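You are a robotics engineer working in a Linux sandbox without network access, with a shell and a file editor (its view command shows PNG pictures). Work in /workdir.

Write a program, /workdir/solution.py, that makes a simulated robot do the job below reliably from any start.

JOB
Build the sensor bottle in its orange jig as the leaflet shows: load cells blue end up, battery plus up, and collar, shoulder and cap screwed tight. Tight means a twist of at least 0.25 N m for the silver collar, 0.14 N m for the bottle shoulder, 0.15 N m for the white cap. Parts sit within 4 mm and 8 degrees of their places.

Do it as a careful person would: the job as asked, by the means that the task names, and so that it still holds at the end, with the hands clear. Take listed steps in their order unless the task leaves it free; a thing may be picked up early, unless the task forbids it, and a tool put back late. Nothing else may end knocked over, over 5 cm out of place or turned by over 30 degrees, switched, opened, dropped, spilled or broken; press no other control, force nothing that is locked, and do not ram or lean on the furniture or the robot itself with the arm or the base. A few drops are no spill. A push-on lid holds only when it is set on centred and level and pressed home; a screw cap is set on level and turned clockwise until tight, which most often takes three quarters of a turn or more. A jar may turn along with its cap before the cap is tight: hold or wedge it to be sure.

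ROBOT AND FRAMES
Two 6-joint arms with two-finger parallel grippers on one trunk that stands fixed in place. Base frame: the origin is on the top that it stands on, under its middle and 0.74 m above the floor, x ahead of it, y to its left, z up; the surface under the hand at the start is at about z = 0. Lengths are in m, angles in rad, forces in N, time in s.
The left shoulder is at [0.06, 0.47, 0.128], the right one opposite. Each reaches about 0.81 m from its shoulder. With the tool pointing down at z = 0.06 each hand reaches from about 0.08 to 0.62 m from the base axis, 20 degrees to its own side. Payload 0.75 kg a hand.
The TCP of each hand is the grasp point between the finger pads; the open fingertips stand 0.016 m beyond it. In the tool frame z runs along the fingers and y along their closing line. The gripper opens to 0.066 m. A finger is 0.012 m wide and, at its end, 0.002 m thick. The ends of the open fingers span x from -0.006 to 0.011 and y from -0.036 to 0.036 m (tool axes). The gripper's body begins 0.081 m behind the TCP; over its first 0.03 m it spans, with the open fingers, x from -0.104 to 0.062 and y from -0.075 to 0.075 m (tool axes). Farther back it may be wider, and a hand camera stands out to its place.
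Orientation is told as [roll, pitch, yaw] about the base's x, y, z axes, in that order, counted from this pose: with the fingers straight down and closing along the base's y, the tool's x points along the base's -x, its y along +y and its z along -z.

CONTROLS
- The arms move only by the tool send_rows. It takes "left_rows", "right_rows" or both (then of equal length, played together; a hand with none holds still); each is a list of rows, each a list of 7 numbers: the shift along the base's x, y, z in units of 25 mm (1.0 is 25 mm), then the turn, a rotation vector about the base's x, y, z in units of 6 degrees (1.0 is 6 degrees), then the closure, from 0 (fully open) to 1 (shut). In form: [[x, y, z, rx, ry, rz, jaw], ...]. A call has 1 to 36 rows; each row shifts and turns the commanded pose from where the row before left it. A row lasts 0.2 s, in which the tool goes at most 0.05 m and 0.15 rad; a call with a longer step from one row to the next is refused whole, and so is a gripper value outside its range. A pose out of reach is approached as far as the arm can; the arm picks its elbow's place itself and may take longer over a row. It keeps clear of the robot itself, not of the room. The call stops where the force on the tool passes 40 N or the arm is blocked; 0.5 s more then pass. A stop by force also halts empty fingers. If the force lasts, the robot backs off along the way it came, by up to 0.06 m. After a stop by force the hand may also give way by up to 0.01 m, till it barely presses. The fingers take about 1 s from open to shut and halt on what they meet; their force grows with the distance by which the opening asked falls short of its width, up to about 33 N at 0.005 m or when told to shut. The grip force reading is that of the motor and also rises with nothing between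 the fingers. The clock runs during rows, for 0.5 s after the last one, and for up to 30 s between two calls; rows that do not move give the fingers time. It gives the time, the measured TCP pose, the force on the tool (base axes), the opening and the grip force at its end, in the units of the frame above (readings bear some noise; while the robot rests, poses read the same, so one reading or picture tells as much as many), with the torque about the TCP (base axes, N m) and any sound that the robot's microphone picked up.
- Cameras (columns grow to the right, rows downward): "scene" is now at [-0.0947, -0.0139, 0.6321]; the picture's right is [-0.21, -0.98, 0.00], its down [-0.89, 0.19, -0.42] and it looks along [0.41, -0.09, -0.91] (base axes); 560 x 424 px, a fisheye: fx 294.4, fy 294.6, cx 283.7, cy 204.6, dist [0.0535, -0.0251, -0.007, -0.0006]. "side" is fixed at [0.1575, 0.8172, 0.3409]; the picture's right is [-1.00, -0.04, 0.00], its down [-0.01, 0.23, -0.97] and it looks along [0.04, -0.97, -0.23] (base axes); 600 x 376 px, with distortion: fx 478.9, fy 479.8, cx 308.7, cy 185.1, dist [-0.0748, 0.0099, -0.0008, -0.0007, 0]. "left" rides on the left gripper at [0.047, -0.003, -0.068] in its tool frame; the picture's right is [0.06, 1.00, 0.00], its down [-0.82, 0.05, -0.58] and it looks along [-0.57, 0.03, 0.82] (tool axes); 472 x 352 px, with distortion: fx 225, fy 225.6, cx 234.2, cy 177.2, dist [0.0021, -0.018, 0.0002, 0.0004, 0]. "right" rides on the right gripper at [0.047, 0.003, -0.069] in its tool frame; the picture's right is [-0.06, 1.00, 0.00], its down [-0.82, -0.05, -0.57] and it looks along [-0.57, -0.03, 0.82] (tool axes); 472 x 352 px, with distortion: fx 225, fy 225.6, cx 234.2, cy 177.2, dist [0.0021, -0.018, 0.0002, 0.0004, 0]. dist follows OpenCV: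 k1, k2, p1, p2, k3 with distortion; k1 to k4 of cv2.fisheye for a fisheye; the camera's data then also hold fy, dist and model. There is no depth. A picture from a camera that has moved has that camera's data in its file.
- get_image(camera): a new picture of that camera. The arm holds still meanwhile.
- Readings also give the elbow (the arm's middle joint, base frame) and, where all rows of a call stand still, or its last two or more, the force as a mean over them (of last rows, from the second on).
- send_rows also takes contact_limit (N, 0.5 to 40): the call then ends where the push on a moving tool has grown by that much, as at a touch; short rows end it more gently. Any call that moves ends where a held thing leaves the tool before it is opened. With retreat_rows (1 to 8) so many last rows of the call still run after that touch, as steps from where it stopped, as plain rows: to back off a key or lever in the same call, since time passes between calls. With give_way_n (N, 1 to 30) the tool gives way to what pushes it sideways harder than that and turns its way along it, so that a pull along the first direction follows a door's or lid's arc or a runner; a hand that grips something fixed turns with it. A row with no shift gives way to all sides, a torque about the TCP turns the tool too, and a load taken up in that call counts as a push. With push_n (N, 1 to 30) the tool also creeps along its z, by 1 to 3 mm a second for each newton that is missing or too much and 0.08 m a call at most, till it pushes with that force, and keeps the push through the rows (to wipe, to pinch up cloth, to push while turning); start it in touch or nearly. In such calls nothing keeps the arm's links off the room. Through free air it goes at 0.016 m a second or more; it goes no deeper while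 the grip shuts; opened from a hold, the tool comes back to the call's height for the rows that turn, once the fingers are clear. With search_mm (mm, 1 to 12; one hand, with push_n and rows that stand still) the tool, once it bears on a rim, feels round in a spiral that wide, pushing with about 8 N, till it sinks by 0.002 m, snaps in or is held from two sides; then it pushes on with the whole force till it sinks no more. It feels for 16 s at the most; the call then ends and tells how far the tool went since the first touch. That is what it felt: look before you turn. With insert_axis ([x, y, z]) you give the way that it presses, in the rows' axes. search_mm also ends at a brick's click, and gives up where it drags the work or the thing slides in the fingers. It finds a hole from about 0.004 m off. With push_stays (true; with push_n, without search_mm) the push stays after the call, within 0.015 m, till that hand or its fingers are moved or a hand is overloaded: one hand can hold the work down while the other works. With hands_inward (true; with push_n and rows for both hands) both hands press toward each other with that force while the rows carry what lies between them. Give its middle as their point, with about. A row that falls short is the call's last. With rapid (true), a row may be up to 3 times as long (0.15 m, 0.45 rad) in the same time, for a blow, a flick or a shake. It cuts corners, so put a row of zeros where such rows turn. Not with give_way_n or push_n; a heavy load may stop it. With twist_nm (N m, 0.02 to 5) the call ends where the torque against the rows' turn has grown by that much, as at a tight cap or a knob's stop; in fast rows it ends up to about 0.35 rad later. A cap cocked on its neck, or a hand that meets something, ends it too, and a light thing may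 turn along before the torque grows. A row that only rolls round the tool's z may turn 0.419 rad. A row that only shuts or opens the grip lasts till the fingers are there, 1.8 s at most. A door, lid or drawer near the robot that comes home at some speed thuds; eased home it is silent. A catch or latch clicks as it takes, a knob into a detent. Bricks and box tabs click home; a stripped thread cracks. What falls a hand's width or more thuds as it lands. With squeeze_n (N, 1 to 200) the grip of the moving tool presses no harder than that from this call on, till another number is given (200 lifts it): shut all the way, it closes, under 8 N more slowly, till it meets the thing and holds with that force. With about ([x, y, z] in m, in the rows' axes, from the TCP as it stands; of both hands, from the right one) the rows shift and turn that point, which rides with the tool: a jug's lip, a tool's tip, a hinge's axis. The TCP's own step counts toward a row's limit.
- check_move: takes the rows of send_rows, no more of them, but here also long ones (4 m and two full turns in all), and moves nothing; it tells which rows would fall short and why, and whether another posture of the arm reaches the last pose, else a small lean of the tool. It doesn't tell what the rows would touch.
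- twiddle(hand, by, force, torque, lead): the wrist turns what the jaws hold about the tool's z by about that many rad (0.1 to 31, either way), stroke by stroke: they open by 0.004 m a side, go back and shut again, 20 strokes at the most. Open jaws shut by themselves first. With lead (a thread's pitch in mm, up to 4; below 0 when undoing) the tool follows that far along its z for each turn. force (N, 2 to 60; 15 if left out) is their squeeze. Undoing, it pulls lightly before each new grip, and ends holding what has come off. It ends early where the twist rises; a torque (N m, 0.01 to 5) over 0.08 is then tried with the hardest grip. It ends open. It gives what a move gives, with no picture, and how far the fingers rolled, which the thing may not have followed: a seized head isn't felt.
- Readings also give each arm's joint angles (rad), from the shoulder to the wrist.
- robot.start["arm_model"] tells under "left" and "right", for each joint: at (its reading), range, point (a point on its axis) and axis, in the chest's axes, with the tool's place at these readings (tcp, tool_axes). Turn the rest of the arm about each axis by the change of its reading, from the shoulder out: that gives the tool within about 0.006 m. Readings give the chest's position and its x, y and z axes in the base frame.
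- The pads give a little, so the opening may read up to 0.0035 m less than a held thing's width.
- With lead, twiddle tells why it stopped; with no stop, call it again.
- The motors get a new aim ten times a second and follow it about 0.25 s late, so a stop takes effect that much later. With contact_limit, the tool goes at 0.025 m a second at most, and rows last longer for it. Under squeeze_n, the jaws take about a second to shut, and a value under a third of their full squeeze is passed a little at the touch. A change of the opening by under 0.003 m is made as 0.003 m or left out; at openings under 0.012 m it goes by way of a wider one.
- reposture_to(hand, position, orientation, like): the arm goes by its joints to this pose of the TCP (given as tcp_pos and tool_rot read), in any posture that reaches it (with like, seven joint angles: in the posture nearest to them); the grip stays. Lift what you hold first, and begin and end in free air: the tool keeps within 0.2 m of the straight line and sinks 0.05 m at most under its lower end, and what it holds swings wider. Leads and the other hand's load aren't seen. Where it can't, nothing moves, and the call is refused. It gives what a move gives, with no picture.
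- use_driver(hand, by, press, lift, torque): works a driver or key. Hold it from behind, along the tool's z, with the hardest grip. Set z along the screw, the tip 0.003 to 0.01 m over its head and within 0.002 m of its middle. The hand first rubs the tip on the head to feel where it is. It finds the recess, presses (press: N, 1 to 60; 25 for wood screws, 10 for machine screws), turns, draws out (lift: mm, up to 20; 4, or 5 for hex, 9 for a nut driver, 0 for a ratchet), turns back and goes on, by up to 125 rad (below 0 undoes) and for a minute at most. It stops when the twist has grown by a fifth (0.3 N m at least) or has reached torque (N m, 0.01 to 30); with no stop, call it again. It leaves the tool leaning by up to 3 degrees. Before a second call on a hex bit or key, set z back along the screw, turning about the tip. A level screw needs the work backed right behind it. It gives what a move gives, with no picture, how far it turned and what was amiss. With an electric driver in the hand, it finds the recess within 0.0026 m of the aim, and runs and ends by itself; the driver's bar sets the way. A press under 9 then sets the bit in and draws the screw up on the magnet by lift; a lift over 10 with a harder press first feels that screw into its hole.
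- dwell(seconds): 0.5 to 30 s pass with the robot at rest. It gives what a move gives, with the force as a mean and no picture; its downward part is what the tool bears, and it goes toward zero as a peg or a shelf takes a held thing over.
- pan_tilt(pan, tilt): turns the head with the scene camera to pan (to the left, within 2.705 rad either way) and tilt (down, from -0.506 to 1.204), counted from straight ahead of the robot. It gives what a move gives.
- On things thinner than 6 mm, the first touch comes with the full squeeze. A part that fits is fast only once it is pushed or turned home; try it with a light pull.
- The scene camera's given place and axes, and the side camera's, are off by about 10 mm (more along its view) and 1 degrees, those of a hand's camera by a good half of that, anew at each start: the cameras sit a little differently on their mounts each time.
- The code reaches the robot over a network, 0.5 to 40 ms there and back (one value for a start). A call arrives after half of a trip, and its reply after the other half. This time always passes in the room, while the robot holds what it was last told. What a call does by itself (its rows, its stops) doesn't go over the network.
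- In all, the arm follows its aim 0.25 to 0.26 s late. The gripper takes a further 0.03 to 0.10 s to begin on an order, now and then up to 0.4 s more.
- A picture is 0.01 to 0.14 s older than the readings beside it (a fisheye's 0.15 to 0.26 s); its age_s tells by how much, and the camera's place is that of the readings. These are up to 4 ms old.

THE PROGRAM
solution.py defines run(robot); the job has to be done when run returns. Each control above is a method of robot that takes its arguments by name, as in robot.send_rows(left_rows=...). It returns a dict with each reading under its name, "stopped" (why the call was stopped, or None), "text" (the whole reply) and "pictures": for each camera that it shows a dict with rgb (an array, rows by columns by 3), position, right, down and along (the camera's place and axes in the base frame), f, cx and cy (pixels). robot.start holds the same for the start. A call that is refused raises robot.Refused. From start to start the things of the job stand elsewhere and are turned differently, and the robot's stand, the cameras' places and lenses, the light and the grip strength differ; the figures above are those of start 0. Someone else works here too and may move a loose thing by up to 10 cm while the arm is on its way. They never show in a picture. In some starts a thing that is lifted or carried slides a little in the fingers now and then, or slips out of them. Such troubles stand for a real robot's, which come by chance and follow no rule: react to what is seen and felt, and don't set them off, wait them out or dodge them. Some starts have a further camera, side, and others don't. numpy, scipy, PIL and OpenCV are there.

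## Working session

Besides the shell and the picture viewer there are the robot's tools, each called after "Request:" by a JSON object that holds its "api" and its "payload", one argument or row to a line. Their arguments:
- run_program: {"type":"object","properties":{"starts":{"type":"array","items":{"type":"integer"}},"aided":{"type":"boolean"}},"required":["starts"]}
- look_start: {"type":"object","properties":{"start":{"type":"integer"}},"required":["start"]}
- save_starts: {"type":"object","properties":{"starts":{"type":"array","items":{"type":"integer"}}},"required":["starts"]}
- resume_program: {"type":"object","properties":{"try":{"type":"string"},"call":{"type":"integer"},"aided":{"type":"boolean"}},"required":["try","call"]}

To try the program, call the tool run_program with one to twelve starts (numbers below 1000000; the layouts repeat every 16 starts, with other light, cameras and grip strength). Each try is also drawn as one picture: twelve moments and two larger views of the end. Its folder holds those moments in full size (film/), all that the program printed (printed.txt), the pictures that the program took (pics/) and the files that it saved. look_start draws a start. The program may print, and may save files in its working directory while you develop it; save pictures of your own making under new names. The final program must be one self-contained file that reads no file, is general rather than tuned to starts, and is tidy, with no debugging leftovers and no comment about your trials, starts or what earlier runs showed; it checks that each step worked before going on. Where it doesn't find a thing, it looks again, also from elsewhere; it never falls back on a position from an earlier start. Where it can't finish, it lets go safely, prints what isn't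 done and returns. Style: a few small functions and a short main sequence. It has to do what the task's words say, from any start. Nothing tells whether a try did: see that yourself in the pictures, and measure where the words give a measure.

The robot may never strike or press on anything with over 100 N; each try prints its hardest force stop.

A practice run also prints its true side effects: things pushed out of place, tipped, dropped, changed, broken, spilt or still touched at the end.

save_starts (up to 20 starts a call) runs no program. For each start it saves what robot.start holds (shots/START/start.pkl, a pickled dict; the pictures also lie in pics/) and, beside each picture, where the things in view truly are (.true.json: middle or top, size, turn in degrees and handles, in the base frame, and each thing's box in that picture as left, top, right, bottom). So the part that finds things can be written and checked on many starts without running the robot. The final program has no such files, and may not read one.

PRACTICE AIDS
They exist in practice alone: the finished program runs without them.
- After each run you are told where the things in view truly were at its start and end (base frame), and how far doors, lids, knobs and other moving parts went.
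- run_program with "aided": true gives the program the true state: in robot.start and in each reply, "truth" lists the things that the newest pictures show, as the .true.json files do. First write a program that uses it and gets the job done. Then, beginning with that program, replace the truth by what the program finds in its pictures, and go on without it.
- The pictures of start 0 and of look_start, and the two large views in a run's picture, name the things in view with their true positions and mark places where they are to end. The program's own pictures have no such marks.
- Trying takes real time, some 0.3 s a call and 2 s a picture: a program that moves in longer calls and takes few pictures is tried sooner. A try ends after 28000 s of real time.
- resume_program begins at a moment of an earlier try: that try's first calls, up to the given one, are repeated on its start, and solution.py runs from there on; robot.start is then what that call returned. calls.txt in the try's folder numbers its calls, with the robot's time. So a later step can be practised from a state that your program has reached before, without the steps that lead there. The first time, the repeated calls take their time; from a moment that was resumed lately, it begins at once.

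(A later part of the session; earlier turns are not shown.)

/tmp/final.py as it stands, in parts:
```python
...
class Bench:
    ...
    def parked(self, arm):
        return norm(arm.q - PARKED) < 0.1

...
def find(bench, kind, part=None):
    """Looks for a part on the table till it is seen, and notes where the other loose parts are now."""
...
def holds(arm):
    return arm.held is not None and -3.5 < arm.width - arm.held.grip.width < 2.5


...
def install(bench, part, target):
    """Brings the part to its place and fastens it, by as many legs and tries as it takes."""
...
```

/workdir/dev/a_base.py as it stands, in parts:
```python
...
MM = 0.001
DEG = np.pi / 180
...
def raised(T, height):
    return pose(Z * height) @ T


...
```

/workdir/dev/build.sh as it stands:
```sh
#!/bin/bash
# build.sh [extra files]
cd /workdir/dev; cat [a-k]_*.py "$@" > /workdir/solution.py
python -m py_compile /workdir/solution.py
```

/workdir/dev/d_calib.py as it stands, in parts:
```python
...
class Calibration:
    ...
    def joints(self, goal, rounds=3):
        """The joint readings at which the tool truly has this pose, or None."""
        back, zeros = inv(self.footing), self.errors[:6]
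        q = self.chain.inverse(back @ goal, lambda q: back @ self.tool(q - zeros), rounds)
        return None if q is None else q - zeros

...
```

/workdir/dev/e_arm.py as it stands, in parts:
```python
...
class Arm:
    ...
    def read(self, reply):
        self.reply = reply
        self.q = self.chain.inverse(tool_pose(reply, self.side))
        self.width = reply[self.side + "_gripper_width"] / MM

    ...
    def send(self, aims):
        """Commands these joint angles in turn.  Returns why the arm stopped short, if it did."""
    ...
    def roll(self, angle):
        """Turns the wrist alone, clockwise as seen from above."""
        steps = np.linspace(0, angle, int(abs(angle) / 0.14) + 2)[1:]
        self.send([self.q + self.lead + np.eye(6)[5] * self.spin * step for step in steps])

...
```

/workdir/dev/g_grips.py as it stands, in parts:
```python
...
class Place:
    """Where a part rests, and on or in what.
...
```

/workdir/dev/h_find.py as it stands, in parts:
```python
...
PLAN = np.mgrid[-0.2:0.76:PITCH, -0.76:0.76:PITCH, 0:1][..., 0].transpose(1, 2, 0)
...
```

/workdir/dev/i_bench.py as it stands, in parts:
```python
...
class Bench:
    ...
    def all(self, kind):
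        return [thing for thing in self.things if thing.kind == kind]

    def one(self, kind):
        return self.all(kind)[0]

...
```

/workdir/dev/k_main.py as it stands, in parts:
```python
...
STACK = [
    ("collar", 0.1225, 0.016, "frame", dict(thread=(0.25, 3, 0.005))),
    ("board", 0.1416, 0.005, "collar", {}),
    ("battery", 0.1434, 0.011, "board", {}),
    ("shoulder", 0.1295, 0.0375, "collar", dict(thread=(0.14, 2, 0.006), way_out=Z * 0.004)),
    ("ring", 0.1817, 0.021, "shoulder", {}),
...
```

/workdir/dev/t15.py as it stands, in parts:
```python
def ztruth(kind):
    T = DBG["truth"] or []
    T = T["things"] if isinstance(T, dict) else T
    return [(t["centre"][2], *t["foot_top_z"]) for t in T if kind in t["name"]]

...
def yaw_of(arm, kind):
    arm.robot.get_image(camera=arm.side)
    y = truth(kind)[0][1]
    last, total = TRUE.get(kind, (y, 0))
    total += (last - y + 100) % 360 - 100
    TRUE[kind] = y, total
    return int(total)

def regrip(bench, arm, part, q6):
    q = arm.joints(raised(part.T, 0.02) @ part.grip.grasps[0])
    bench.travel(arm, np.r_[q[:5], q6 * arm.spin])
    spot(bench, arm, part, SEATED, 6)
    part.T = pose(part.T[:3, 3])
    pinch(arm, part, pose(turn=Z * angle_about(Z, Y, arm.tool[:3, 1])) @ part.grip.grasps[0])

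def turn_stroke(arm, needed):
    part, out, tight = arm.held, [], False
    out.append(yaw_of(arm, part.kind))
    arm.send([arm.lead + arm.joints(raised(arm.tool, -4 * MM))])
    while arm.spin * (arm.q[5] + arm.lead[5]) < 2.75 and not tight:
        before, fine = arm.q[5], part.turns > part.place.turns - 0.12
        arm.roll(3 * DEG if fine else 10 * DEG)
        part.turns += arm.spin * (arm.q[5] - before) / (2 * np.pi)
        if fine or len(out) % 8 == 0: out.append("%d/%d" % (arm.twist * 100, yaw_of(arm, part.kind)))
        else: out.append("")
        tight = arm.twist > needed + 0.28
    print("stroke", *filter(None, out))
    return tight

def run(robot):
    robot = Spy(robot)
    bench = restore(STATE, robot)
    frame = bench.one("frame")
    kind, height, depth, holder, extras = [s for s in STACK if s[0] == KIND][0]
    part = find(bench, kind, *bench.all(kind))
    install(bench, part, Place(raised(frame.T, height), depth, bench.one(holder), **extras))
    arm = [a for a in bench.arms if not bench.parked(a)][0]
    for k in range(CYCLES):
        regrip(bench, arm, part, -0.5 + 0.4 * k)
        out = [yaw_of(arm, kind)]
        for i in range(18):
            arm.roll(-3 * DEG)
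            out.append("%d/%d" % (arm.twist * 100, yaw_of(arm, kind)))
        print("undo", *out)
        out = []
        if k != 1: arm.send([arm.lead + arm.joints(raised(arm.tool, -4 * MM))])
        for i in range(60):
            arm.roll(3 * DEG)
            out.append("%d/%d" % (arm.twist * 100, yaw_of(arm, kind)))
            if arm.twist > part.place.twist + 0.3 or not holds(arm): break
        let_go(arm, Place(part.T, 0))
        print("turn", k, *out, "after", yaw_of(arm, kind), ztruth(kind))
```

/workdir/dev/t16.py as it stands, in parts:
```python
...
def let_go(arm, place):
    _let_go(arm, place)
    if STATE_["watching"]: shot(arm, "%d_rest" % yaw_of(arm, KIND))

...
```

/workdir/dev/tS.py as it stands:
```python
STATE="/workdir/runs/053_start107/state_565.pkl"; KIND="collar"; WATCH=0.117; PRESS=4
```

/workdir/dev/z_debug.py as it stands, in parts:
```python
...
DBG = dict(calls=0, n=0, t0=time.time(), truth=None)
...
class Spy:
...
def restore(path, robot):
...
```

View /tmp/p.png

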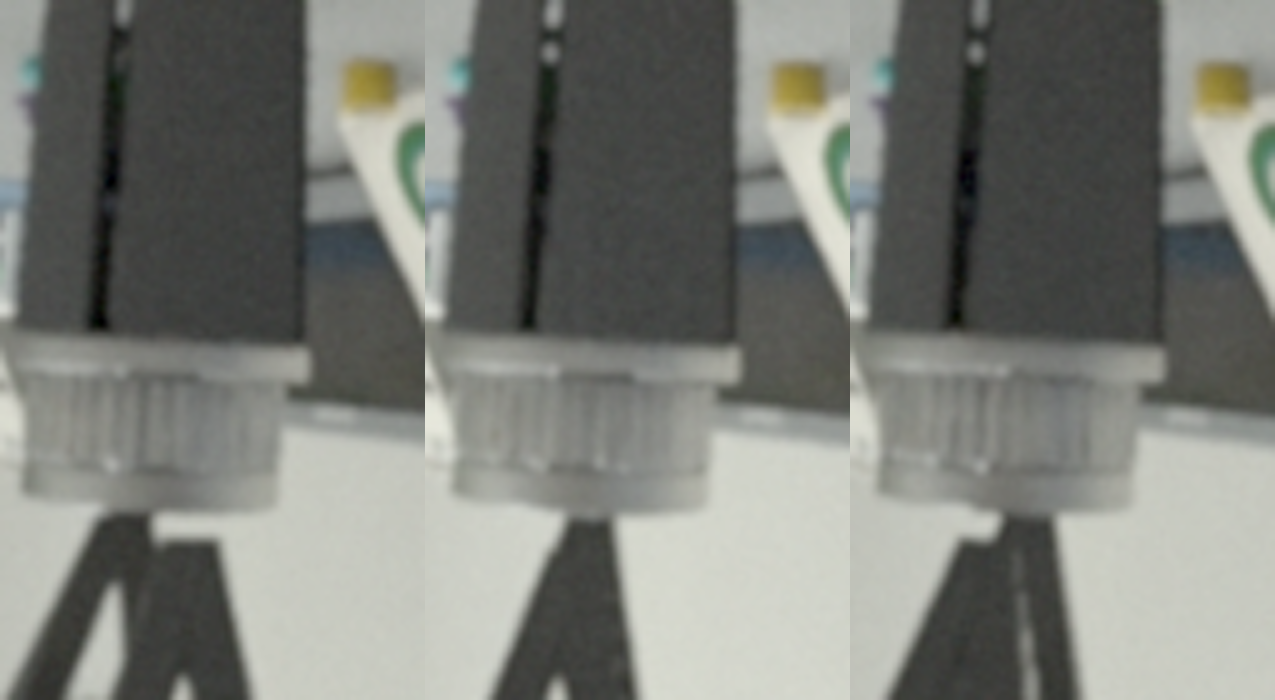

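```bash
cd /workdir/runs/066_start107; python3 - <<'E'
import cv2,glob,numpy as np
from scipy.optimize import least_squares
from scipy.special import erf
f=sorted(glob.glob("w_*.png"))
im0=cv2.imread(f[0]); 
def edge(g,c0,c1,r0,r1):
    rows=np.arange(r0,r1); out=[]
    p=g[r0:r1,c0:c1].mean(1)
    fit=least_squares(lambda x: x[0]+x[1]*erf((rows-x[2])/x[3])-p,[p.mean(),(p[-1]-p[0])/2,(r0+r1)/2,1.0])
    return fit.x[2]
g=im0[...,1].astype(float)
print(np.round(g[170:200,236:250].mean(1)))
col=g[170:200,236:250].mean(1); rb=170+np.argmin(np.diff(col))
for x in f:
    g=cv2.imread(x)[...,1].astype(float)
    a=edge(g,228,250,263,272); b=edge(g,236,250,rb-4,rb+6); c=edge(g,234,246,297,307)
    print(x, "flange %.2f  padfoot %.2f  top %.2f | flange-foot %.2f top-foot %.2f"%(a,b,c,a-b,c-b))
E
```

```text
[39. 47. 54. 58. 60. 61. 62. 63. 64. 65. 66. 67. 69. 70. 71. 73. 74. 73.
 73. 73. 69. 60. 48. 35. 29. 26. 25. 25. 25. 25.]
w_001_987_rest.png flange 268.61  padfoot 191.85  top 302.34 | flange-foot 76.76 top-foot 110.49
w_002_1006_rest.png flange 268.34  padfoot 191.41  top 302.33 | flange-foot 76.93 top-foot 110.92
w_003_1026_rest.png flange 268.57  padfoot 191.63  top 302.35 | flange-foot 76.94 top-foot 110.72
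w_004_1042_rest.png flange 268.48  padfoot 191.76  top 302.60 | flange-foot 76.72 top-foot 110.84
w_005_1062_rest.png flange 268.77  padfoot 191.85  top 302.58 | flange-foot 76.92 top-foot 110.73
w_006_1081_rest.png flange 268.70  padfoot 192.01  top 302.50 | flange-foot 76.69 top-foot 110.48
w_007_1093_rest.png flange 268.71  padfoot 191.98  top 302.62 | flange-foot 76.74 top-foot 110.64
w_008_1093_rest.png flange 268.74  padfoot 192.06  top 304.06 | flange-foot 76.69 top-foot 112.00
w_009_1104_rest.png flange 268.65  padfoot 192.27  top 302.48 | flange-foot 76.38 top-foot 110.21
w_010_1113_rest.png flange 268.68  padfoot 192.16  top 302.53 | flange-foot 76.51 top-foot 110.37
w_011_1123_rest.png flange 268.61  padfoot 192.32  top 302.38 | flange-foot 76.29 top-foot 110.06
w_012_1125_rest.png flange 268.64  padfoot 192.20  top 301.01 | flange-foot 76.43 top-foot 108.81
w_013_1131_rest.png flange 268.61  padfoot 192.18  top 301.70 | flange-foot 76.42 top-foot 109.52
w_014_1144_rest.png flange 268.53  padfoot 192.10  top 302.35 | flange-foot 76.43 top-foot 110.25
w_015_1156_rest.png flange 268.47  padfoot 192.01  top 302.30 | flange-foot 76.45 top-foot 110.29
w_016_1169_rest.png flange 268.40  padfoot 192.07  top 302.24 | flange-foot 76.33 top-foot 110.17
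w_017_1172_rest.png flange 268.38  padfoot 192.04  top 302.28 | flange-foot 76.34 top-foot 110.24
w_018_1175_rest.png flange 268.39  padfoot 192.22  top 301.32 | flange-foot 76.17 top-foot 109.11
w_019_1189_rest.png flange 268.33  padfoot 192.04  top 302.18 | flange-foot 76.29 top-foot 110.14
```

```bash
cd /workdir/dev; python3 - <<'E'
s=open("t15.py").read()
head=s[:s.index("def turn_stroke")]
open("t17.py","w").write(head+'''
def turn_stroke(arm, needed):
    part = arm.held
    yaw_of(arm, part.kind)
    arm.send([arm.lead + arm.joints(raised(arm.tool, -4 * MM))])
    n = 0
    while arm.spin * (arm.q[5] + arm.lead[5]) < 2.75:
        before = arm.q[5]
        arm.roll(24 * DEG if arm.spin * arm.q[5] < 2.3 else 8 * DEG)
        part.turns += arm.spin * (arm.q[5] - before) / (2 * np.pi)
        n += 1
        if n % 5 == 0: yaw_of(arm, part.kind)
    yaw_of(arm, part.kind)
    return part.turns > part.place.turns - 0.6

def sweep(bench, arm, part, goal, step=4, press=4, limit=0.55, tries=14):
    way = np.sign(goal - yaw_of(arm, KIND))
    out = []
    for k in range(tries):
        regrip(bench, arm, part, -2.5 * way + 0.13 * way * k)
        if press: arm.send([arm.lead + arm.joints(raised(arm.tool, -press * MM))])
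        while abs(arm.q[5]) < 2.7:
            arm.roll(way * step * DEG)
            tw = arm.twist * way; total = yaw_of(arm, KIND)
            out.append("%d/%d" % (tw * 100, total))
            if tw > limit or way * (total - goal) >= 0 or not holds(arm): break
        let_go(arm, Place(part.T, 0))
        out.append("|")
        if way * (total - goal) >= 0: break
    print("to", goal, "press", press, ":", *out, ztruth(KIND))

def run(robot):
    robot = Spy(robot)
    bench = restore(STATE, robot)
    frame = bench.one("frame")
    kind, height, depth, holder, extras = [s for s in STACK if s[0] == KIND][0]
    part = find(bench, kind, *bench.all(kind))
    install(bench, part, Place(raised(frame.T, height), depth, bench.one(holder), **extras))
    arm = [a for a in bench.arms if not bench.parked(a)][0]
    T = DBG["truth"]; T = T["things"] if isinstance(T, dict) else T
    print([t for t in T if KIND in t["name"] or "pad" in t["name"]][-2:])
    for args in PLAN:
        sweep(bench, arm, part, *args)
''')
E
echo 'STATE="/workdir/runs/053_start107/state_565.pkl"; KIND="collar"; PLAN=[(1030,20),(1120,4),(1020,4),(1120,4,14),(1300,5,4,0.55,24)]' > tS.py; ./build.sh z_debug.py t17.py tS.py
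```

```text
(no output)
```

Request:
{"api": "resume_program", "payload": {
  "try": "053_start107",
  "call": 565,
  "aided": true
}}

```text
start 107: the program crashed; ended at 655 s after 4 calls; force stops 0; side effects: none; picture: runs/067_start107/film.png
truly, at the start (base frame, m): load cell middle [0.225, 0.277, 0.038], turned 0.0 degrees; black grip pad middle [0.281, 0.277, 0.051], turned 180.0 degrees; load cell middle [0.225, 0.222, 0.038], turned 0.0 degrees; black grip pad middle [0.281, 0.222, 0.051], turned 180.0 degrees; load cell middle [0.225, 0.167, 0.038], turned 0.0 degrees; black grip pad middle [0.281, 0.167, 0.051], turned 180.0 degrees; load cell middle [0.225, 0.112, 0.038], turned 0.0 degrees; black grip pad middle [0.281, 0.112, 0.051], turned 180.0 degrees; brass weight middle [0.32, -0.125, 0.062], turned -90.0 degrees; purple sensor board middle [0.329, -0.352, 0.007], turned -30.0 degrees; yellow battery middle [0.419, -0.192, 0.011], turned -85.0 degrees; teal light ring middle [0.308, -0.27, 0.005], turned 10.0 degrees; silver collar middle [0.389, -0.056, 0.015], turned -80.0 degrees; bottle shoulder middle [0.154, -0.055, 0.025], turned 12.0 degrees; white cap middle [0.233, -0.416, 0.009], turned -82.0 degrees; bottle frame middle [0.255, -0.02, 0.066], turned -90.0 degrees
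truly, at the end (base frame, m): black grip pad middle [0.281, -0.02, 0.072], turned 0.0 degrees; load cell middle [0.272, -0.02, 0.058], turned -1.0 degrees; black grip pad middle [0.255, 0.006, 0.072], turned 89.0 degrees; black grip pad middle [0.229, -0.02, 0.072], turned 180.0 degrees; load cell middle [0.255, -0.036, 0.058], turned 90.0 degrees; black grip pad middle [0.255, -0.045, 0.072], turned -90.0 degrees; brass weight middle [0.255, -0.02, 0.082], turned -79.0 degrees; purple sensor board middle [0.329, -0.352, 0.007], turned -30.0 degrees; yellow battery middle [0.419, -0.192, 0.011], turned -85.0 degrees; teal light ring middle [0.308, -0.27, 0.005], turned 10.0 degrees; silver collar middle [0.389, -0.056, 0.015], turned -80.0 degrees; bottle shoulder middle [0.154, -0.055, 0.025], turned 12.0 degrees; white cap middle [0.233, -0.416, 0.009], turned -82.0 degrees; oscilloscope scale knob middle [0.509, -0.545, 0.115], turned to 0.0 degrees (shut 0.0, open 270.0); oscilloscope time knob middle [0.503, -0.586, 0.115], turned to 0.0 degrees (shut 0.0, open 270.0); oscilloscope level knob middle [0.506, -0.565, 0.072], turned to 0.0 degrees (shut 0.0, open 270.0)
truly, parts that move: oscilloscope scale knob turns from 0 (shut) to 270 (open) degrees: 0 at the start, 0 to 0 on the way, 0 at the end; oscilloscope time knob turns from 0 (shut) to 270 (open) degrees: 0 at the start, 0 to 0 on the way, 0 at the end; oscilloscope level knob turns from 0 (shut) to 270 (open) degrees: 0 at the start, 0 to 0 on the way, 0 at the end
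Traceback (most recent call last):
  File "solution.py", line 1818, in run
    part = find(bench, kind, *bench.all(kind))
  File "solution.py", line 1292, in find
    T = search(view, [thing for thing in bench.things if thing not in (part, other)], other.kind)
  File "solution.py", line 1151, in search
    for score, T in candidates(view, known, faces, *LOOKS[kind]):
                    ~~~~~~~~~~^^^^^^^^^^^^^^^^^^^^^^^^^^^^^^^^^^
  File "solution.py", line 1107, in candidates
    scores = np.array([np.prod([score(stuff, rest) for stuff in stuffs], 0) ** (1 / len(stuffs)) for rest in rests])
                                ~~~~~^^^^^^^^^^^^^
  File "solution.py", line 1101, in score
    return np.maximum(sum(np.roll(layer(stuff, level), (-x, -y), (0, 1)) for x, y, level in cells), 0) / len(cells)
                      ~~~^^^^^^^^^^^^^^^^^^^^^^^^^^^^^^^^^^^^^^^^^^^^^^^^^^^^^^^^^^^^^^^^^^^^^^^^^
  File "solution.py", line 1101, in <genexpr>
    return np.maximum(sum(np.roll(layer(stuff, level), (-x, -y), (0, 1)) for x, y, level in cells), 0) / len(cells)
                                  ~~~~~^^^^^^^^^^^^^^
  File "solution.py", line 1094, in layer
    pixels = np.float32(view.project(apply(inv(view.T), PLAN + Z * level * 2 * PITCH)))
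                                                        ~~~~~^~~~~~~~~~~~~~~~~~~~~~~
ValueError: setting an array element with a sequence. The requested array has an inhomogeneous shape after 1 dimensions. The detected shape was (5,) + inhomogeneous part.
```

```bash
cd /workdir/dev; sed -i 's/in PLAN:/in SWEEPS:/' t17.py; sed -i 's/PLAN=/SWEEPS=/' tS.py; ./build.sh z_debug.py t17.py tS.py
```

```text
(no output)
```

Request:
{"api": "resume_program", "payload": {
  "try": "053_start107",
  "call": 565,
  "aided": true
}}

```text
start 107: the program ran to its end; ended at 1412 s after 1008 calls; force stops 0; side effects: none; picture: runs/068_start107/film.png
truly, at the start (base frame, m): load cell middle [0.225, 0.277, 0.038], turned 0.0 degrees; black grip pad middle [0.281, 0.277, 0.051], turned 180.0 degrees; load cell middle [0.225, 0.222, 0.038], turned 0.0 degrees; black grip pad middle [0.281, 0.222, 0.051], turned 180.0 degrees; load cell middle [0.225, 0.167, 0.038], turned 0.0 degrees; black grip pad middle [0.281, 0.167, 0.051], turned 180.0 degrees; load cell middle [0.225, 0.112, 0.038], turned 0.0 degrees; black grip pad middle [0.281, 0.112, 0.051], turned 180.0 degrees; brass weight middle [0.32, -0.125, 0.062], turned -90.0 degrees; purple sensor board middle [0.329, -0.352, 0.007], turned -30.0 degrees; yellow battery middle [0.419, -0.192, 0.011], turned -85.0 degrees; teal light ring middle [0.308, -0.27, 0.005], turned 10.0 degrees; silver collar middle [0.389, -0.056, 0.015], turned -80.0 degrees; bottle shoulder middle [0.154, -0.055, 0.025], turned 12.0 degrees; white cap middle [0.233, -0.416, 0.009], turned -82.0 degrees; bottle frame middle [0.255, -0.02, 0.066], turned -90.0 degrees
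truly, at the end (base frame, m): black grip pad middle [0.28, -0.021, 0.072], turned -1.0 degrees; load cell middle [0.272, -0.021, 0.058], turned -1.0 degrees; black grip pad middle [0.256, 0.005, 0.072], turned 89.0 degrees; black grip pad middle [0.23, -0.02, 0.072], turned 178.0 degrees; load cell middle [0.254, -0.037, 0.058], turned 89.0 degrees; black grip pad middle [0.254, -0.046, 0.072], turned -92.0 degrees; brass weight middle [0.255, -0.02, 0.082], turned -78.0 degrees; purple sensor board middle [0.329, -0.352, 0.007], turned -30.0 degrees; yellow battery middle [0.419, -0.192, 0.011], turned -85.0 degrees; teal light ring middle [0.308, -0.27, 0.005], turned 10.0 degrees; silver collar middle [0.255, -0.02, 0.131], turned -175.0 degrees; bottle shoulder middle [0.154, -0.055, 0.025], turned 12.0 degrees; white cap middle [0.233, -0.416, 0.009], turned -82.0 degrees; bottle frame middle [0.255, -0.02, 0.066], turned -91.0 degrees; bottle leaflet middle [0.552, -0.069, 0.133], turned -90.0 degrees; parts bin middle [0.56, 0.51, 0.063], turned -87.0 degrees
truly, parts that move: oscilloscope scale knob turns from 0 (shut) to 270 (open) degrees: 0 at the start, 0 to 0 on the way, 0 at the end; oscilloscope time knob turns from 0 (shut) to 270 (open) degrees: 0 at the start, 0 to 0 on the way, 0 at the end; oscilloscope level knob turns from 0 (shut) to 270 (open) degrees: 0 at the start, 0 to 0 on the way, 0 at the end
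[{'name': 'black grip pad', 'centre': [0.254, -0.046, 0.072], 'size': [0.011, 0.04, 0.09], 'yaw': -91.0, 'tilt': 1, 'foot_top_z': [0.027, 0.118]}, {'name': 'silver collar', 'centre': [0.254, -0.021, 0.133], 'size': [0.062, 0.06, 0.029], 'yaw': 72.0, 'tilt': 1, 'foot_top_z': [0.118, 0.148]}]
to 1030 press 4 : 15/965 11/985 15/1004 10/1024 12/1044 | [(0.132, 0.117, 0.148)]
to 1120 press 4 : 8/1048 13/1052 11/1056 14/1060 11/1064 12/1067 5/1072 11/1075 9/1079 13/1083 14/1087 22/1091 12/1093 20/1094 34/1097 32/1100 54/1103 13/1106 26/1109 13/1113 11/1117 15/1122 | [(0.131, 0.117, 0.146)]
to 1020 press 4 : 15/1118 16/1114 17/1110 50/1107 28/1105 21/1102 28/1099 47/1099 37/1099 20/1096 33/1094 17/1094 51/1093 52/1090 34/1086 27/1082 17/1078 16/1074 16/1069 12/1065 11/1061 12/1058 12/1053 15/1049 11/1045 12/1041 10/1037 11/1033 12/1029 11/1025 12/1021 16/1017 | [(0.133, 0.116, 0.149)]
to 1120 press 14 : 7/1018 13/1022 11/1025 11/1029 9/1033 12/1037 15/1041 14/1045 13/1049 13/1053 9/1057 11/1061 11/1065 10/1069 15/1073 12/1077 10/1081 13/1085 17/1088 21/1092 18/1096 30/1099 27/1102 28/1105 18/1109 12/1113 12/1117 10/1121 | [(0.131, 0.117, 0.146)]
to 1300 press 4 : 15/1125 18/1130 14/1135 13/1137 59/1137 | 12/1141 18/1146 37/1147 26/1147 35/1147 40/1151 67/1154 | 15/1157 18/1162 74/1165 | 41/1168 73/1168 | 27/1171 64/1171 | 24/1175 56/1179 | 18/1184 16/1189 53/1193 48/1193 25/1193 44/1193 37/1192 4/1191 | 72/1193 | 46/1193 31/1193 10/1193 39/1193 65/1193 | 26/1193 22/1193 74/1193 | 57/1193 | 64/1193 | 26/1193 17/1193 41/1193 68/1193 | 24/1192 61/1193 | 70/1193 | 47/1193 36/1193 13/1193 51/1193 62/1193 | 26/1192 22/1193 68/1193 | 65/1193 | 61/1193 | 36/1193 15/1193 60/1193 | 21/1193 65/1193 | 75/1193 | 42/1193 26/1193 5/1193 61/1193 | 23/1193 34/1193 68/1193 | [(0.131, 0.116, 0.146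)]
```

```bash
cd /workdir/runs; for k in shoulder cap; do for r in 049_start{75,76,77,78,79,80,81,82,83,84,85} 048_start{36,44,50,73}; do echo "$k $(grep "stroke $k" $r/log.txt | tail -1 | sed -E 's/^[^[]*\[([^]]*)\].*/\1/') T $(grep "TIGHT $k" $r/log.txt | awk '{print $5}')"; done; done
```

```text
shoulder  9 11 11 11 17  8 10 13 22 25 27 36 31 33 35 T 2.00
shoulder 14 13  7  8  7 14 10 16 27 26 31 32 33 40 T 2.01
shoulder 11 11 13 10 12 11 10 12 16 13 18 19 26 27 32 34 35 T 2.05
shoulder 12 11 10  7  8 13  9 19 21 26 30 30 34 33 T 1.98
shoulder 12 11 12 16 14 12  8 11 23 29 29 32 38 36 T 2.00
shoulder 15 10 10 12 11  9  9 17 19 26 28 29 32 37 35 T 1.99
shoulder 14 12 18 15 13 16 11 17 27 31 35 34 37 48 T 2.01
shoulder 15 14 12 14 10 13 14 15 26 33 32 37 30 37 39 T 2.01
shoulder  9 14 18 14 14  8  4 10 12 17 25 27 32 29 35 32 35 41 T 2.04
shoulder  9  9  9  9 12 15  7 17 20 25 22 28 32 31 37 30 53 T 2.01
shoulder  7 14  8 13 12 13 10 23 22 25 32 35 40 T 1.98
shoulder 10 11  9 11 12  8 10 11 23 29 35 32 34 36 T 2.01
shoulder  9 11  8 12 12  8 13 10 10 18 17 24 25 30 31 29 34 31 41 49 T 2.08
shoulder 13 13 14 18  8 11 20 14 16 21 29 32 36 37 T 2.00
shoulder 13 14 15 10 16 14 15 25 25 28 30 34 34 37 40 T 2.01
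cap  9 11 12 12 10  8  9 12 10  9  8 13 10  9 39 29 29 43 49 T 2.16
cap 13  9  7  5 11 10 10 11  9  8  8 17 13 41 48 T 2.09
cap  9  6  7  9 10  6  5  9 14 13 18 27 35 40 T 2.04
cap  7 10 11  8  9 12 11 10  9 10 21 39 30 41 37 T 2.05
cap 12 11 12 14 13 10 11 10 13 11 27 33 38 37 T 2.05
cap 12  9  9 10 11 14 10 11  9 11 23 32 42 50 T 2.04
cap 15 13 12 12 11 12 10 13 12 15 11 37 36 T 2.07
cap 12 10 13 10  9  9 10 11 15 14 39 47 T 2.03
cap 10 14  9 12 11 12  9 12  8 11 26 40 37 T 2.03
cap 11 12 15 12  6 14  9  9  9 11 37 50 T 2.03
cap  7 11 13 11 11 13 11 11 13 18 20 19 32 36 34 T 2.04
cap  9 13 11 11  8 10  9 11  7  9 26 43 48 T 2.03
cap 10 12 12 10  8  9  9  6 12  9 35 33 T 2.03
cap 10 15 11 14 14 14 12 12 16 20 28 32 36 39 T 2.04
cap 16 11 13 10 14 11 13 11 18 13 14 47 54 T 2.03
```

```bash
cd /workdir/dev; sed -i '/^    T = DBG\["truth"\]; T/d; /print(\[t for t in T if KIND/d' t17.py; echo 'STATE="/workdir/runs/053_start107/state_352.pkl"; KIND="collar"; SWEEPS=[(1030,20),(1200,4,4,0.55,5),(1030,4,4,0.55,4)]' > tS.py; ./build.sh z_debug.py t17.py tS.py
```

```text
(no output)
```

Request:
{"api": "resume_program", "payload": {
  "try": "053_start107",
  "call": 352,
  "aided": true
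}}

```text
start 107: the program ran to its end; ended at 804 s after 431 calls; force stops 0; side effects: none; picture: runs/069_start107/film.png
truly, at the start (base frame, m): load cell middle [0.225, 0.277, 0.038], turned 0.0 degrees; black grip pad middle [0.281, 0.277, 0.051], turned 180.0 degrees; load cell middle [0.225, 0.222, 0.038], turned 0.0 degrees; black grip pad middle [0.281, 0.222, 0.051], turned 180.0 degrees; load cell middle [0.225, 0.167, 0.038], turned 0.0 degrees; black grip pad middle [0.281, 0.167, 0.051], turned 180.0 degrees; load cell middle [0.225, 0.112, 0.038], turned 0.0 degrees; black grip pad middle [0.281, 0.112, 0.051], turned 180.0 degrees; brass weight middle [0.32, -0.125, 0.062], turned -90.0 degrees; purple sensor board middle [0.329, -0.352, 0.007], turned -30.0 degrees; yellow battery middle [0.419, -0.192, 0.011], turned -85.0 degrees; teal light ring middle [0.308, -0.27, 0.005], turned 10.0 degrees; silver collar middle [0.389, -0.056, 0.015], turned -80.0 degrees; bottle shoulder middle [0.154, -0.055, 0.025], turned 12.0 degrees; white cap middle [0.233, -0.416, 0.009], turned -82.0 degrees; bottle frame middle [0.255, -0.02, 0.066], turned -90.0 degrees
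truly, at the end (base frame, m): load cell middle [0.239, -0.02, 0.058], turned -179.0 degrees; black grip pad middle [0.281, -0.019, 0.072], turned 1.0 degrees; load cell middle [0.271, -0.02, 0.058], turned 1.0 degrees; black grip pad middle [0.281, 0.222, 0.051], turned 180.0 degrees; load cell middle [0.255, -0.004, 0.058], turned -89.0 degrees; black grip pad middle [0.281, 0.167, 0.051], turned 180.0 degrees; load cell middle [0.255, -0.037, 0.058], turned 91.0 degrees; black grip pad middle [0.281, 0.112, 0.051], turned 180.0 degrees; brass weight middle [0.255, -0.02, 0.082], turned -77.0 degrees; purple sensor board middle [0.329, -0.352, 0.007], turned -30.0 degrees; yellow battery middle [0.419, -0.192, 0.011], turned -85.0 degrees; teal light ring middle [0.308, -0.27, 0.005], turned 10.0 degrees; silver collar middle [0.255, -0.02, 0.132], turned -12.0 degrees; bottle shoulder middle [0.154, -0.055, 0.025], turned 12.0 degrees; white cap middle [0.233, -0.416, 0.009], turned -82.0 degrees; bottle frame middle [0.255, -0.02, 0.066], turned -89.0 degrees
truly, parts that move: oscilloscope scale knob turns from 0 (shut) to 270 (open) degrees: 0 at the start, 0 to 0 on the way, 0 at the end
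to 1030 press 4 : 11/976 11/995 14/1016 16/1036 | [(0.132, 0.117, 0.147)]
to 1200 press 4 : 8/1039 9/1043 8/1047 10/1051 14/1055 18/1059 28/1063 34/1067 41/1071 44/1075 54/1078 70/1081 | 32/1081 24/1081 41/1081 73/1081 | 22/1081 61/1081 | 60/1081 | 42/1081 24/1081 17/1081 53/1081 64/1081 | [(0.131, 0.117, 0.146)]
to 1030 press 4 : 36/1078 25/1078 15/1079 54/1077 64/1075 | 24/1076 34/1075 43/1074 40/1070 34/1066 25/1062 24/1057 17/1053 14/1049 12/1045 15/1041 13/1037 13/1033 15/1029 | [(0.132, 0.117, 0.146)]
```

```bash
cd /workdir/dev; ls; wc -l *.py; cat j_steps.py k_main.py
```

```text
a_base.py
b_vis.py
build.sh
c_shapes.py
crop.py
d_calib.py
dry.py
e_arm.py
ed.py
f_plan.py
finalize.py
g_grips.py
h_find.py
i_bench.py
j_steps.py
k_main.py
mont.py
off.py
old
ovs.py
plan_all.py
plan_early.py
show.sh
slides.py
stats.py
sum.sh
t0.py
t10.py
t11.py
t12.py
t13.py
t14.py
t15.py
t16.py
t17.py
t4.py
t5.py
t6.py
t7.py
t8.py
t9.py
tS.py
tools.py
z_debug.py
   152 a_base.py
   264 b_vis.py
   108 c_shapes.py
    19 crop.py
    85 d_calib.py
    46 dry.py
   161 e_arm.py
     4 ed.py
   113 f_plan.py
    21 finalize.py
   167 g_grips.py
   109 h_find.py
   175 i_bench.py
   279 j_steps.py
    61 k_main.py
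    15 mont.py
    27 off.py
     9 ovs.py
    35 plan_all.py
    11 plan_early.py
    15 slides.py
    15 stats.py
    41 t0.py
    30 t10.py
    10 t11.py
    17 t12.py
    35 t13.py
    46 t14.py
    59 t15.py
    77 t16.py
    63 t17.py
     6 t4.py
    11 t5.py
    10 t6.py
    10 t7.py
    16 t8.py
    15 t9.py
     1 tS.py
    76 tools.py
    85 z_debug.py
  2499 total


# ---------------------------------------------------------------- taking and putting

STANDING = spread([6, 6, 1], [0.5, 0.5, 0.5])
ROLLING = spread([6, 6, 1], [1, 1, 8])
IN_SOCKET = spread([4, 4, 1], [5, 5, 6])
SEATED = spread([2, 2, 0.7], [0.4, 0.4, 1])
PECKS = [0.45 * MM * np.sqrt(i) * np.array([np.cos(2.4 * i), np.sin(2.4 * i), 0]) for i in range(12)]


def in_fingers(arm, scale=1.0):
    """How a held part may lie otherwise than thought: it slides and swivels between the pads."""
    A = lever_arm(arm.tool[:3, :3] @ (arm.held.in_hand[:3, 3] - [0, 0, 0.01]))
    return A @ spread([1.5, 0.8, 1.5], [1.5, 3, 2], arm.tool[:3, :3]) @ A.T * scale ** 2


def spot(bench, arm, part, doubt, reach, needed=0.45):
    """Finds the part near where it is thought to be.  If it does not fit there, tries round about."""
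    view, thought, best = arm.look(), part.T, None
    rng = np.random.default_rng(0)
    for step in [np.zeros(6), *rng.multivariate_normal(np.zeros(6), doubt * (reach / 12) ** 2, reach)]:
        part.T = moved(thought, step)
        body = bench.see(arm, view, {part: doubt}, reach)[part]
        best = max(best or body, body, key=lambda body: body.match * body.count)
        if best.match > 0.8:
            break
    part.T = view.T @ best.T
    body = bench.see(arm, view, {part: doubt}, 4)[part]
    note("spot", view, [body, arm.fingers], part.kind, gap(thought, view.T @ body.T))
    part.T = view.T @ body.T if body.match > needed else thought
    return body.match > needed


def pinch(arm, part, grasp):
    """Comes down on the part and shuts the fingers on it."""
    if arm.lower(part.T @ grasp, within=0.8) > 3 * MM:
        raise Setback(f"the fingers do not get round the {part.kind}")
    note("lowered", None, None, gap(arm.tool, part.T @ grasp))
    part.in_hand = inv(arm.tool) @ part.T
    arm.grip(0)
    arm.held = part
    note("gripped", None, None, arm.width)
    feel_hold(arm)


def holds(arm):
    return arm.held is not None and -3.5 < arm.width - arm.held.grip.width < 2.5


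def feel_hold(arm):
    if not holds(arm):
        raise Setback(f"the fingers do not hold the {arm.held.kind}")


def back_out(arm, place):
    """Lifts the hand from a place and takes it out by the gate."""
    start = arm.tool
    for T in (place.hover, place.gate) if place.holder else (place.gate,):
        arm.go(pose(T[:3, 3] - place.T[:3, 3]) @ start, 4)


def lookout(bench, arm, tool):
    """A posture a little behind this pose of the tool, as far as there is room."""
    space = Space(bench, arm)
    for back in (0.04, 0.02):
        q = arm.calibration.joints(tool @ pose(-Z * back))
        if strain(q) is not None and space.room(q, arm.width) > 8 * MM:
            return q
    return arm.joints(tool)


def take(bench, arm, part, grasp):
    place = part.place
    doubt = IN_SOCKET if place.holder else STANDING if part.T[2, 2] > 0.5 else ROLLING
    bench.park(bench.other(arm))
    arm.grip(part.grip.gape)
    bench.travel(arm, lookout(bench, arm, place.gate @ grasp))
    if not spot(bench, arm, part, doubt, 20):
        raise Setback(f"the {part.kind} is not where it was")
    arm.go(raised(part.T, 0.018) @ grasp, 2)
    if not spot(bench, arm, part, doubt, 6) and not place.holder:
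        raise Setback(f"the {part.kind} has been moved")
    pinch(arm, part, grasp)
    part.place = None
    back_out(arm, place)
    feel_hold(arm)


def line_up(bench, arm, place, scale=0.5):
    """Looks at the held part and its holder together.  Returns the pose that the part is to take."""
    part, holder, view = arm.held, place.holder, arm.look()
    feel_hold(arm)
    doubts = {holder: SEATED} if holder else {}
    bodies = bench.see(arm, view, {**doubts, part: in_fingers(arm, scale)}, 4 + round(4 * scale))
    note("line_up", view, [*bodies.values(), arm.fingers], *[x for t, b in bodies.items() if b.cov is not None for x in (t.kind, gap(view.T @ b.prior, view.T @ b.T))])
    in_doubt = bodies[part].count > 12 and bodies[part].match < 0.45
    slid = in_doubt and spot(bench, arm, part, in_fingers(arm, 2), 20, 0.6)
    part.in_hand = inv(arm.tool) @ (part.T if slid else view.T @ bodies[part].T)
    return view.T @ bodies[holder].T @ inv(holder.T) @ place.T if holder else place.T


def put(bench, arm, place):
    """Sets the held part into its place.  Where it meets the rim, it is tried again a little aside."""
    part, low_enough = arm.held, place.drop + (3 if place.holder else 7.5) * MM
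    bench.travel(arm, arm.joints(place.gate @ inv(part.in_hand)))
    line_up(bench, arm, place, 1)
    for offset in [*PECKS, None]:
        arm.go(raised(place.hover, 0.003) @ inv(part.in_hand), 2)
        if offset is None:
            raise Setback(f"the {part.kind} does not go into its place")
        seat = line_up(bench, arm, place)
        goal, foot = seat @ pose(offset) @ inv(part.in_hand), part.in_hand[:3, 3]
        arm.lower(raised(goal, place.depth + MM), foot)
        note("mouth", None, None, gap(seat, arm.tool @ part.in_hand))
        floor = place.drop or -4 * MM
        height = floor + arm.lower(raised(goal, floor), foot, 1.5)
        note("PECK", None, None, part.kind, "height %.1f" % (height / MM), gap(seat, arm.tool @ part.in_hand), arm.reply[arm.side + "_force"])
        if height < low_enough:
            seen = gap(line_up(bench, arm, place), arm.tool @ part.in_hand)
            note("BOTTOM", None, None, seen)
            if seen[2] < low_enough + MM:
                return


def let_go(arm, place):
    part, arm.held = arm.held, None
    arm.go(raised(arm.tool, 0.0005), 0.4)
    arm.grip(part.grip.gape)
    back_out(arm, place)


def near(A, B):
    miss = gap(A, B)
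    return abs(miss[2]) < 4 * MM and norm(miss[:2]) < 10 * MM and norm(miss[3:5]) < 10 * DEG


def check_seat(bench, arm, part, T):
    """Looks whether the part has this pose."""
    part.T = T
    seated = spot(bench, arm, part, IN_SOCKET, 6, 0.35) and near(T, part.T)
    note("PLACED", None, None, part.kind, gap(T, part.T), truth(part.kind, T[:3, 3] + Z * 0.03), truth("frame"))
    part.T = T
    if not seated:
        raise Setback(f"the {part.kind} is not seen in its place")


def deliver(bench, arm, place, grasp):
    """Puts the held part into this place, which the hand is to meet with this grasp."""
    part = arm.held
    part.in_hand, part.grasp = part.in_hand @ part.grasp @ inv(grasp), grasp
    part.last_places = [place, part.last_places[-1]]
    put(bench, arm, place)
    let_go(arm, place)
    part.T = place.T
    if place.holder:
        check_seat(bench, arm, part, place.T)
    part.place = place


def carry(bench, part, leg):
    part.grip, part.grasp, part.last_places = leg.grip, leg.take, [part.place]
    take(bench, leg.arm, part, leg.take)
    deliver(bench, leg.arm, leg.place, leg.put)


# ---------------------------------------------------------------- screwing

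def turn_stroke(arm, needed):
    """Leans lightly on the held part and turns it clockwise as far as the wrist goes.  Returns whether it is tight.

    The median of all its twist readings is the friction of wrist and thread.
    """
    part, extra = arm.held, [0, 0]
    arm.send([arm.lead + arm.joints(raised(arm.tool, -4 * MM))])
    while arm.spin * (arm.q[5] + arm.lead[5]) < 2.75:
        before = arm.q[5]
        arm.roll(3 * DEG if len(extra) < 4 or extra[-1] > 0.05 else 10 * DEG)
        feel_hold(arm)
        part.turns += arm.spin * (arm.q[5] - before) / (2 * np.pi)
        part.twists.append(arm.twist)
        extra.append(arm.twist - np.median([0.12] * 5 + part.twists))
        if min(extra[-2:]) > needed + 0.07 or extra[-1] > needed + 0.2:
            return True
    return False


def tighten(bench, part):
    """Screws the part down stroke by stroke, each with a fresh and centred grip."""
    place, part.grip, tight = part.place, GRIPS[part.kind][0], False
    eases = {space.arm: best_grasp(space, place, part.grip) for space in Planner(bench, part).spaces}
    arm = min(eases, key=lambda arm: eases[arm][0] + 0.3 * bench.parked(arm))
    bench.park(bench.other(arm))
    arm.grip(part.grip.gape)
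    while not tight:
        if part.turns > place.turns + 4:
            raise Setback(f"the {part.kind} does not get tight")
        q = arm.joints(raised(part.T, 0.02) @ part.grip.grasps[0])
        bench.travel(arm, np.r_[q[:5], -2.7 * arm.spin])
        spot(bench, arm, part, SEATED, 6)
        part.T = pose(part.T[:3, 3])
        pinch(arm, part, pose(turn=Z * angle_about(Z, Y, arm.tool[:3, 1])) @ part.grip.grasps[0])
        n = len(part.twists)  # dev
        tight = turn_stroke(arm, place.twist)
        note("stroke", None, None, part.kind, np.round(np.array(part.twists[n:]) * 100).astype(int), part.T[:3, 3] / MM, arm.tool[:3, 3] / MM)
        let_go(arm, Place(part.T, 0))
        part.T = raised(place.T, -place.sink * min(part.turns / place.turns, 1))
    note("TIGHT", None, None, part.kind, "turns", part.turns, truth(part.kind), truth("frame"))
    if part.turns < 0.7 * place.turns:
        raise Setback(f"the {part.kind} jams on its thread")


# ---------------------------------------------------------------- setbacks

def set_aside(bench, arm, places):
    """Puts the held part into the one of these places that is easiest to reach."""
    eases = {place: best_grasp(Space(bench, arm), place, arm.held.grip) for place in places}
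    place = min(eases, key=lambda place: eases[place][0])
    if eases[place][1] is None:
        raise Setback(f"there is no place to put the {arm.held.kind} down")
    deliver(bench, arm, place, eases[place][1])


def free_hand(bench, arm, places):
    """Lifts the hand, puts down what it carries, and parks it."""
    part = arm.held
    if part and (part.place or not holds(arm)):
        arm.held = None
        arm.grip(max(part.grip.gape, arm.width + 5))
    if not bench.parked(arm):
        with suppress(Setback):
            arm.go(raised(arm.tool, 0.025), 4)
        if arm.held:
            set_aside(bench, arm, places(bench, part))
        bench.park(arm)


def look_in(bench, part, place):
    """Looks from several sides whether the part is in or on this place."""
    part.T = place.T
    for arm in bench.arms:
        for q in viewpoints(bench, arm, place.hover[:3, 3], 2):
            bench.travel(arm, q)
            if spot(bench, arm, part, IN_SOCKET, 10, 0.6):
                part.place = place if near(place.T, part.T) else Place(part.T, place.depth, place.holder)
                part.T = part.place.T
                return True
        bench.park(arm)
    return False


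def recover(bench, part):
    """Frees the hands after a setback, and finds out where the part is now."""
    for arm in bench.arms:
        part.mishaps += [(arm, part.grip)] * (not bench.parked(arm))
        free_hand(bench, arm, stopovers)
    if part.turns or any(look_in(bench, part, place) for place in part.last_places if place.holder):
        return
    if part.kind not in LOOKS:
        raise Setback(f"the {part.kind} is lost")
    find(bench, part.kind, part)


def install(bench, part, target):
    """Brings the part to its place and fastens it, by as many legs and tries as it takes."""
    setback = None
    for _ in range(8):
        try:
            if setback:
                recover(bench, part)
                setback = None
            if part.place is not target:
                carry(bench, part, Planner(bench, part).first_leg(target))
            if part.place is target:
                return tighten(bench, part) if target.twist else None
        except Setback as error:
            note("SETBACK", None, None, error, truth(part.kind, part.T[:3, 3]))
            setback = error
    raise setback or Setback(f"the {part.kind} does not get to its place")


# ---------------------------------------------------------------- the job

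def frame_slots(frame):
    """The places for the weight, the load cells and the pads."""
    floor = raised(frame.T, 0.0265)
    slots = {"weight": [Place(floor, 0.0995, frame, drop=0.006)]}
    for kind, radius in (("cell", CELL_RADIUS), ("pad", PAD_RADIUS)):
        slots[kind] = [Place(floor @ turn @ pose(X * radius * MM), 0.0155, frame, (floor @ turn)[:3, 0] * 0.03, 0.005)
                       for turn in QUARTERS]
    return slots


STACK = [
    ("collar", 0.1225, 0.016, "frame", dict(thread=(0.25, 3, 0.005))),
    ("board", 0.1416, 0.005, "collar", {}),
    ("battery", 0.1434, 0.011, "board", {}),
    ("shoulder", 0.1295, 0.0375, "collar", dict(thread=(0.14, 2, 0.006), way_out=Z * 0.004)),
    ("ring", 0.1817, 0.021, "shoulder", {}),
    ("cap", 0.1967, 0.006, "shoulder", dict(thread=(0.15, 2, 0.006))),
]


def build(bench, to_do):
    """Does the leaflet's steps in their order, and strikes each off the list."""
    frame = bench.one("frame")
    kept = bench.slots  # dev
    bench.slots = frame_slots(frame)
    bench.slots = kept or bench.slots  # dev
    for kind in bench.slots:
        while bench.free(bench.slots[kind]):
            install(bench, *next_pair(bench, kind))
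            checkpoint(bench, kind)  # dev
        to_do.remove(kind)
    for kind, height, depth, holder, extras in STACK:
        if bench.all(kind) and bench.one(kind).place.holder: to_do.remove(kind); continue  # dev
        part = find(bench, kind, *bench.all(kind))
        install(bench, part, Place(raised(frame.T, height), depth, bench.one(holder), **extras))
        to_do.remove(kind)
        checkpoint(bench, kind)  # dev


def run(robot):
    robot = Spy(robot)  # dev
    bench, to_do = Bench(robot), ["weight", "cell", "pad", *(step[0] for step in STACK)]
    try:
        for arm in bench.arms:
            arm.reposture(np.r_[arm.q[0], PARKED[1:]])
            arm.follow([PARKED])
        survey(bench)
        for arm in bench.arms:
            calibrate(bench, arm)
        checkpoint(bench, "calibrated")  # dev
        build(bench, to_do)
    except Setback as setback:
        log("GAVE UP", setback)  # dev
        print(f"Stopped, as {setback}.  Not done: {', '.join(to_do)}.")
    for arm, places in product(bench.arms, (stopovers, table_places)):
        with suppress(Setback):
            free_hand(bench, arm, places)
```

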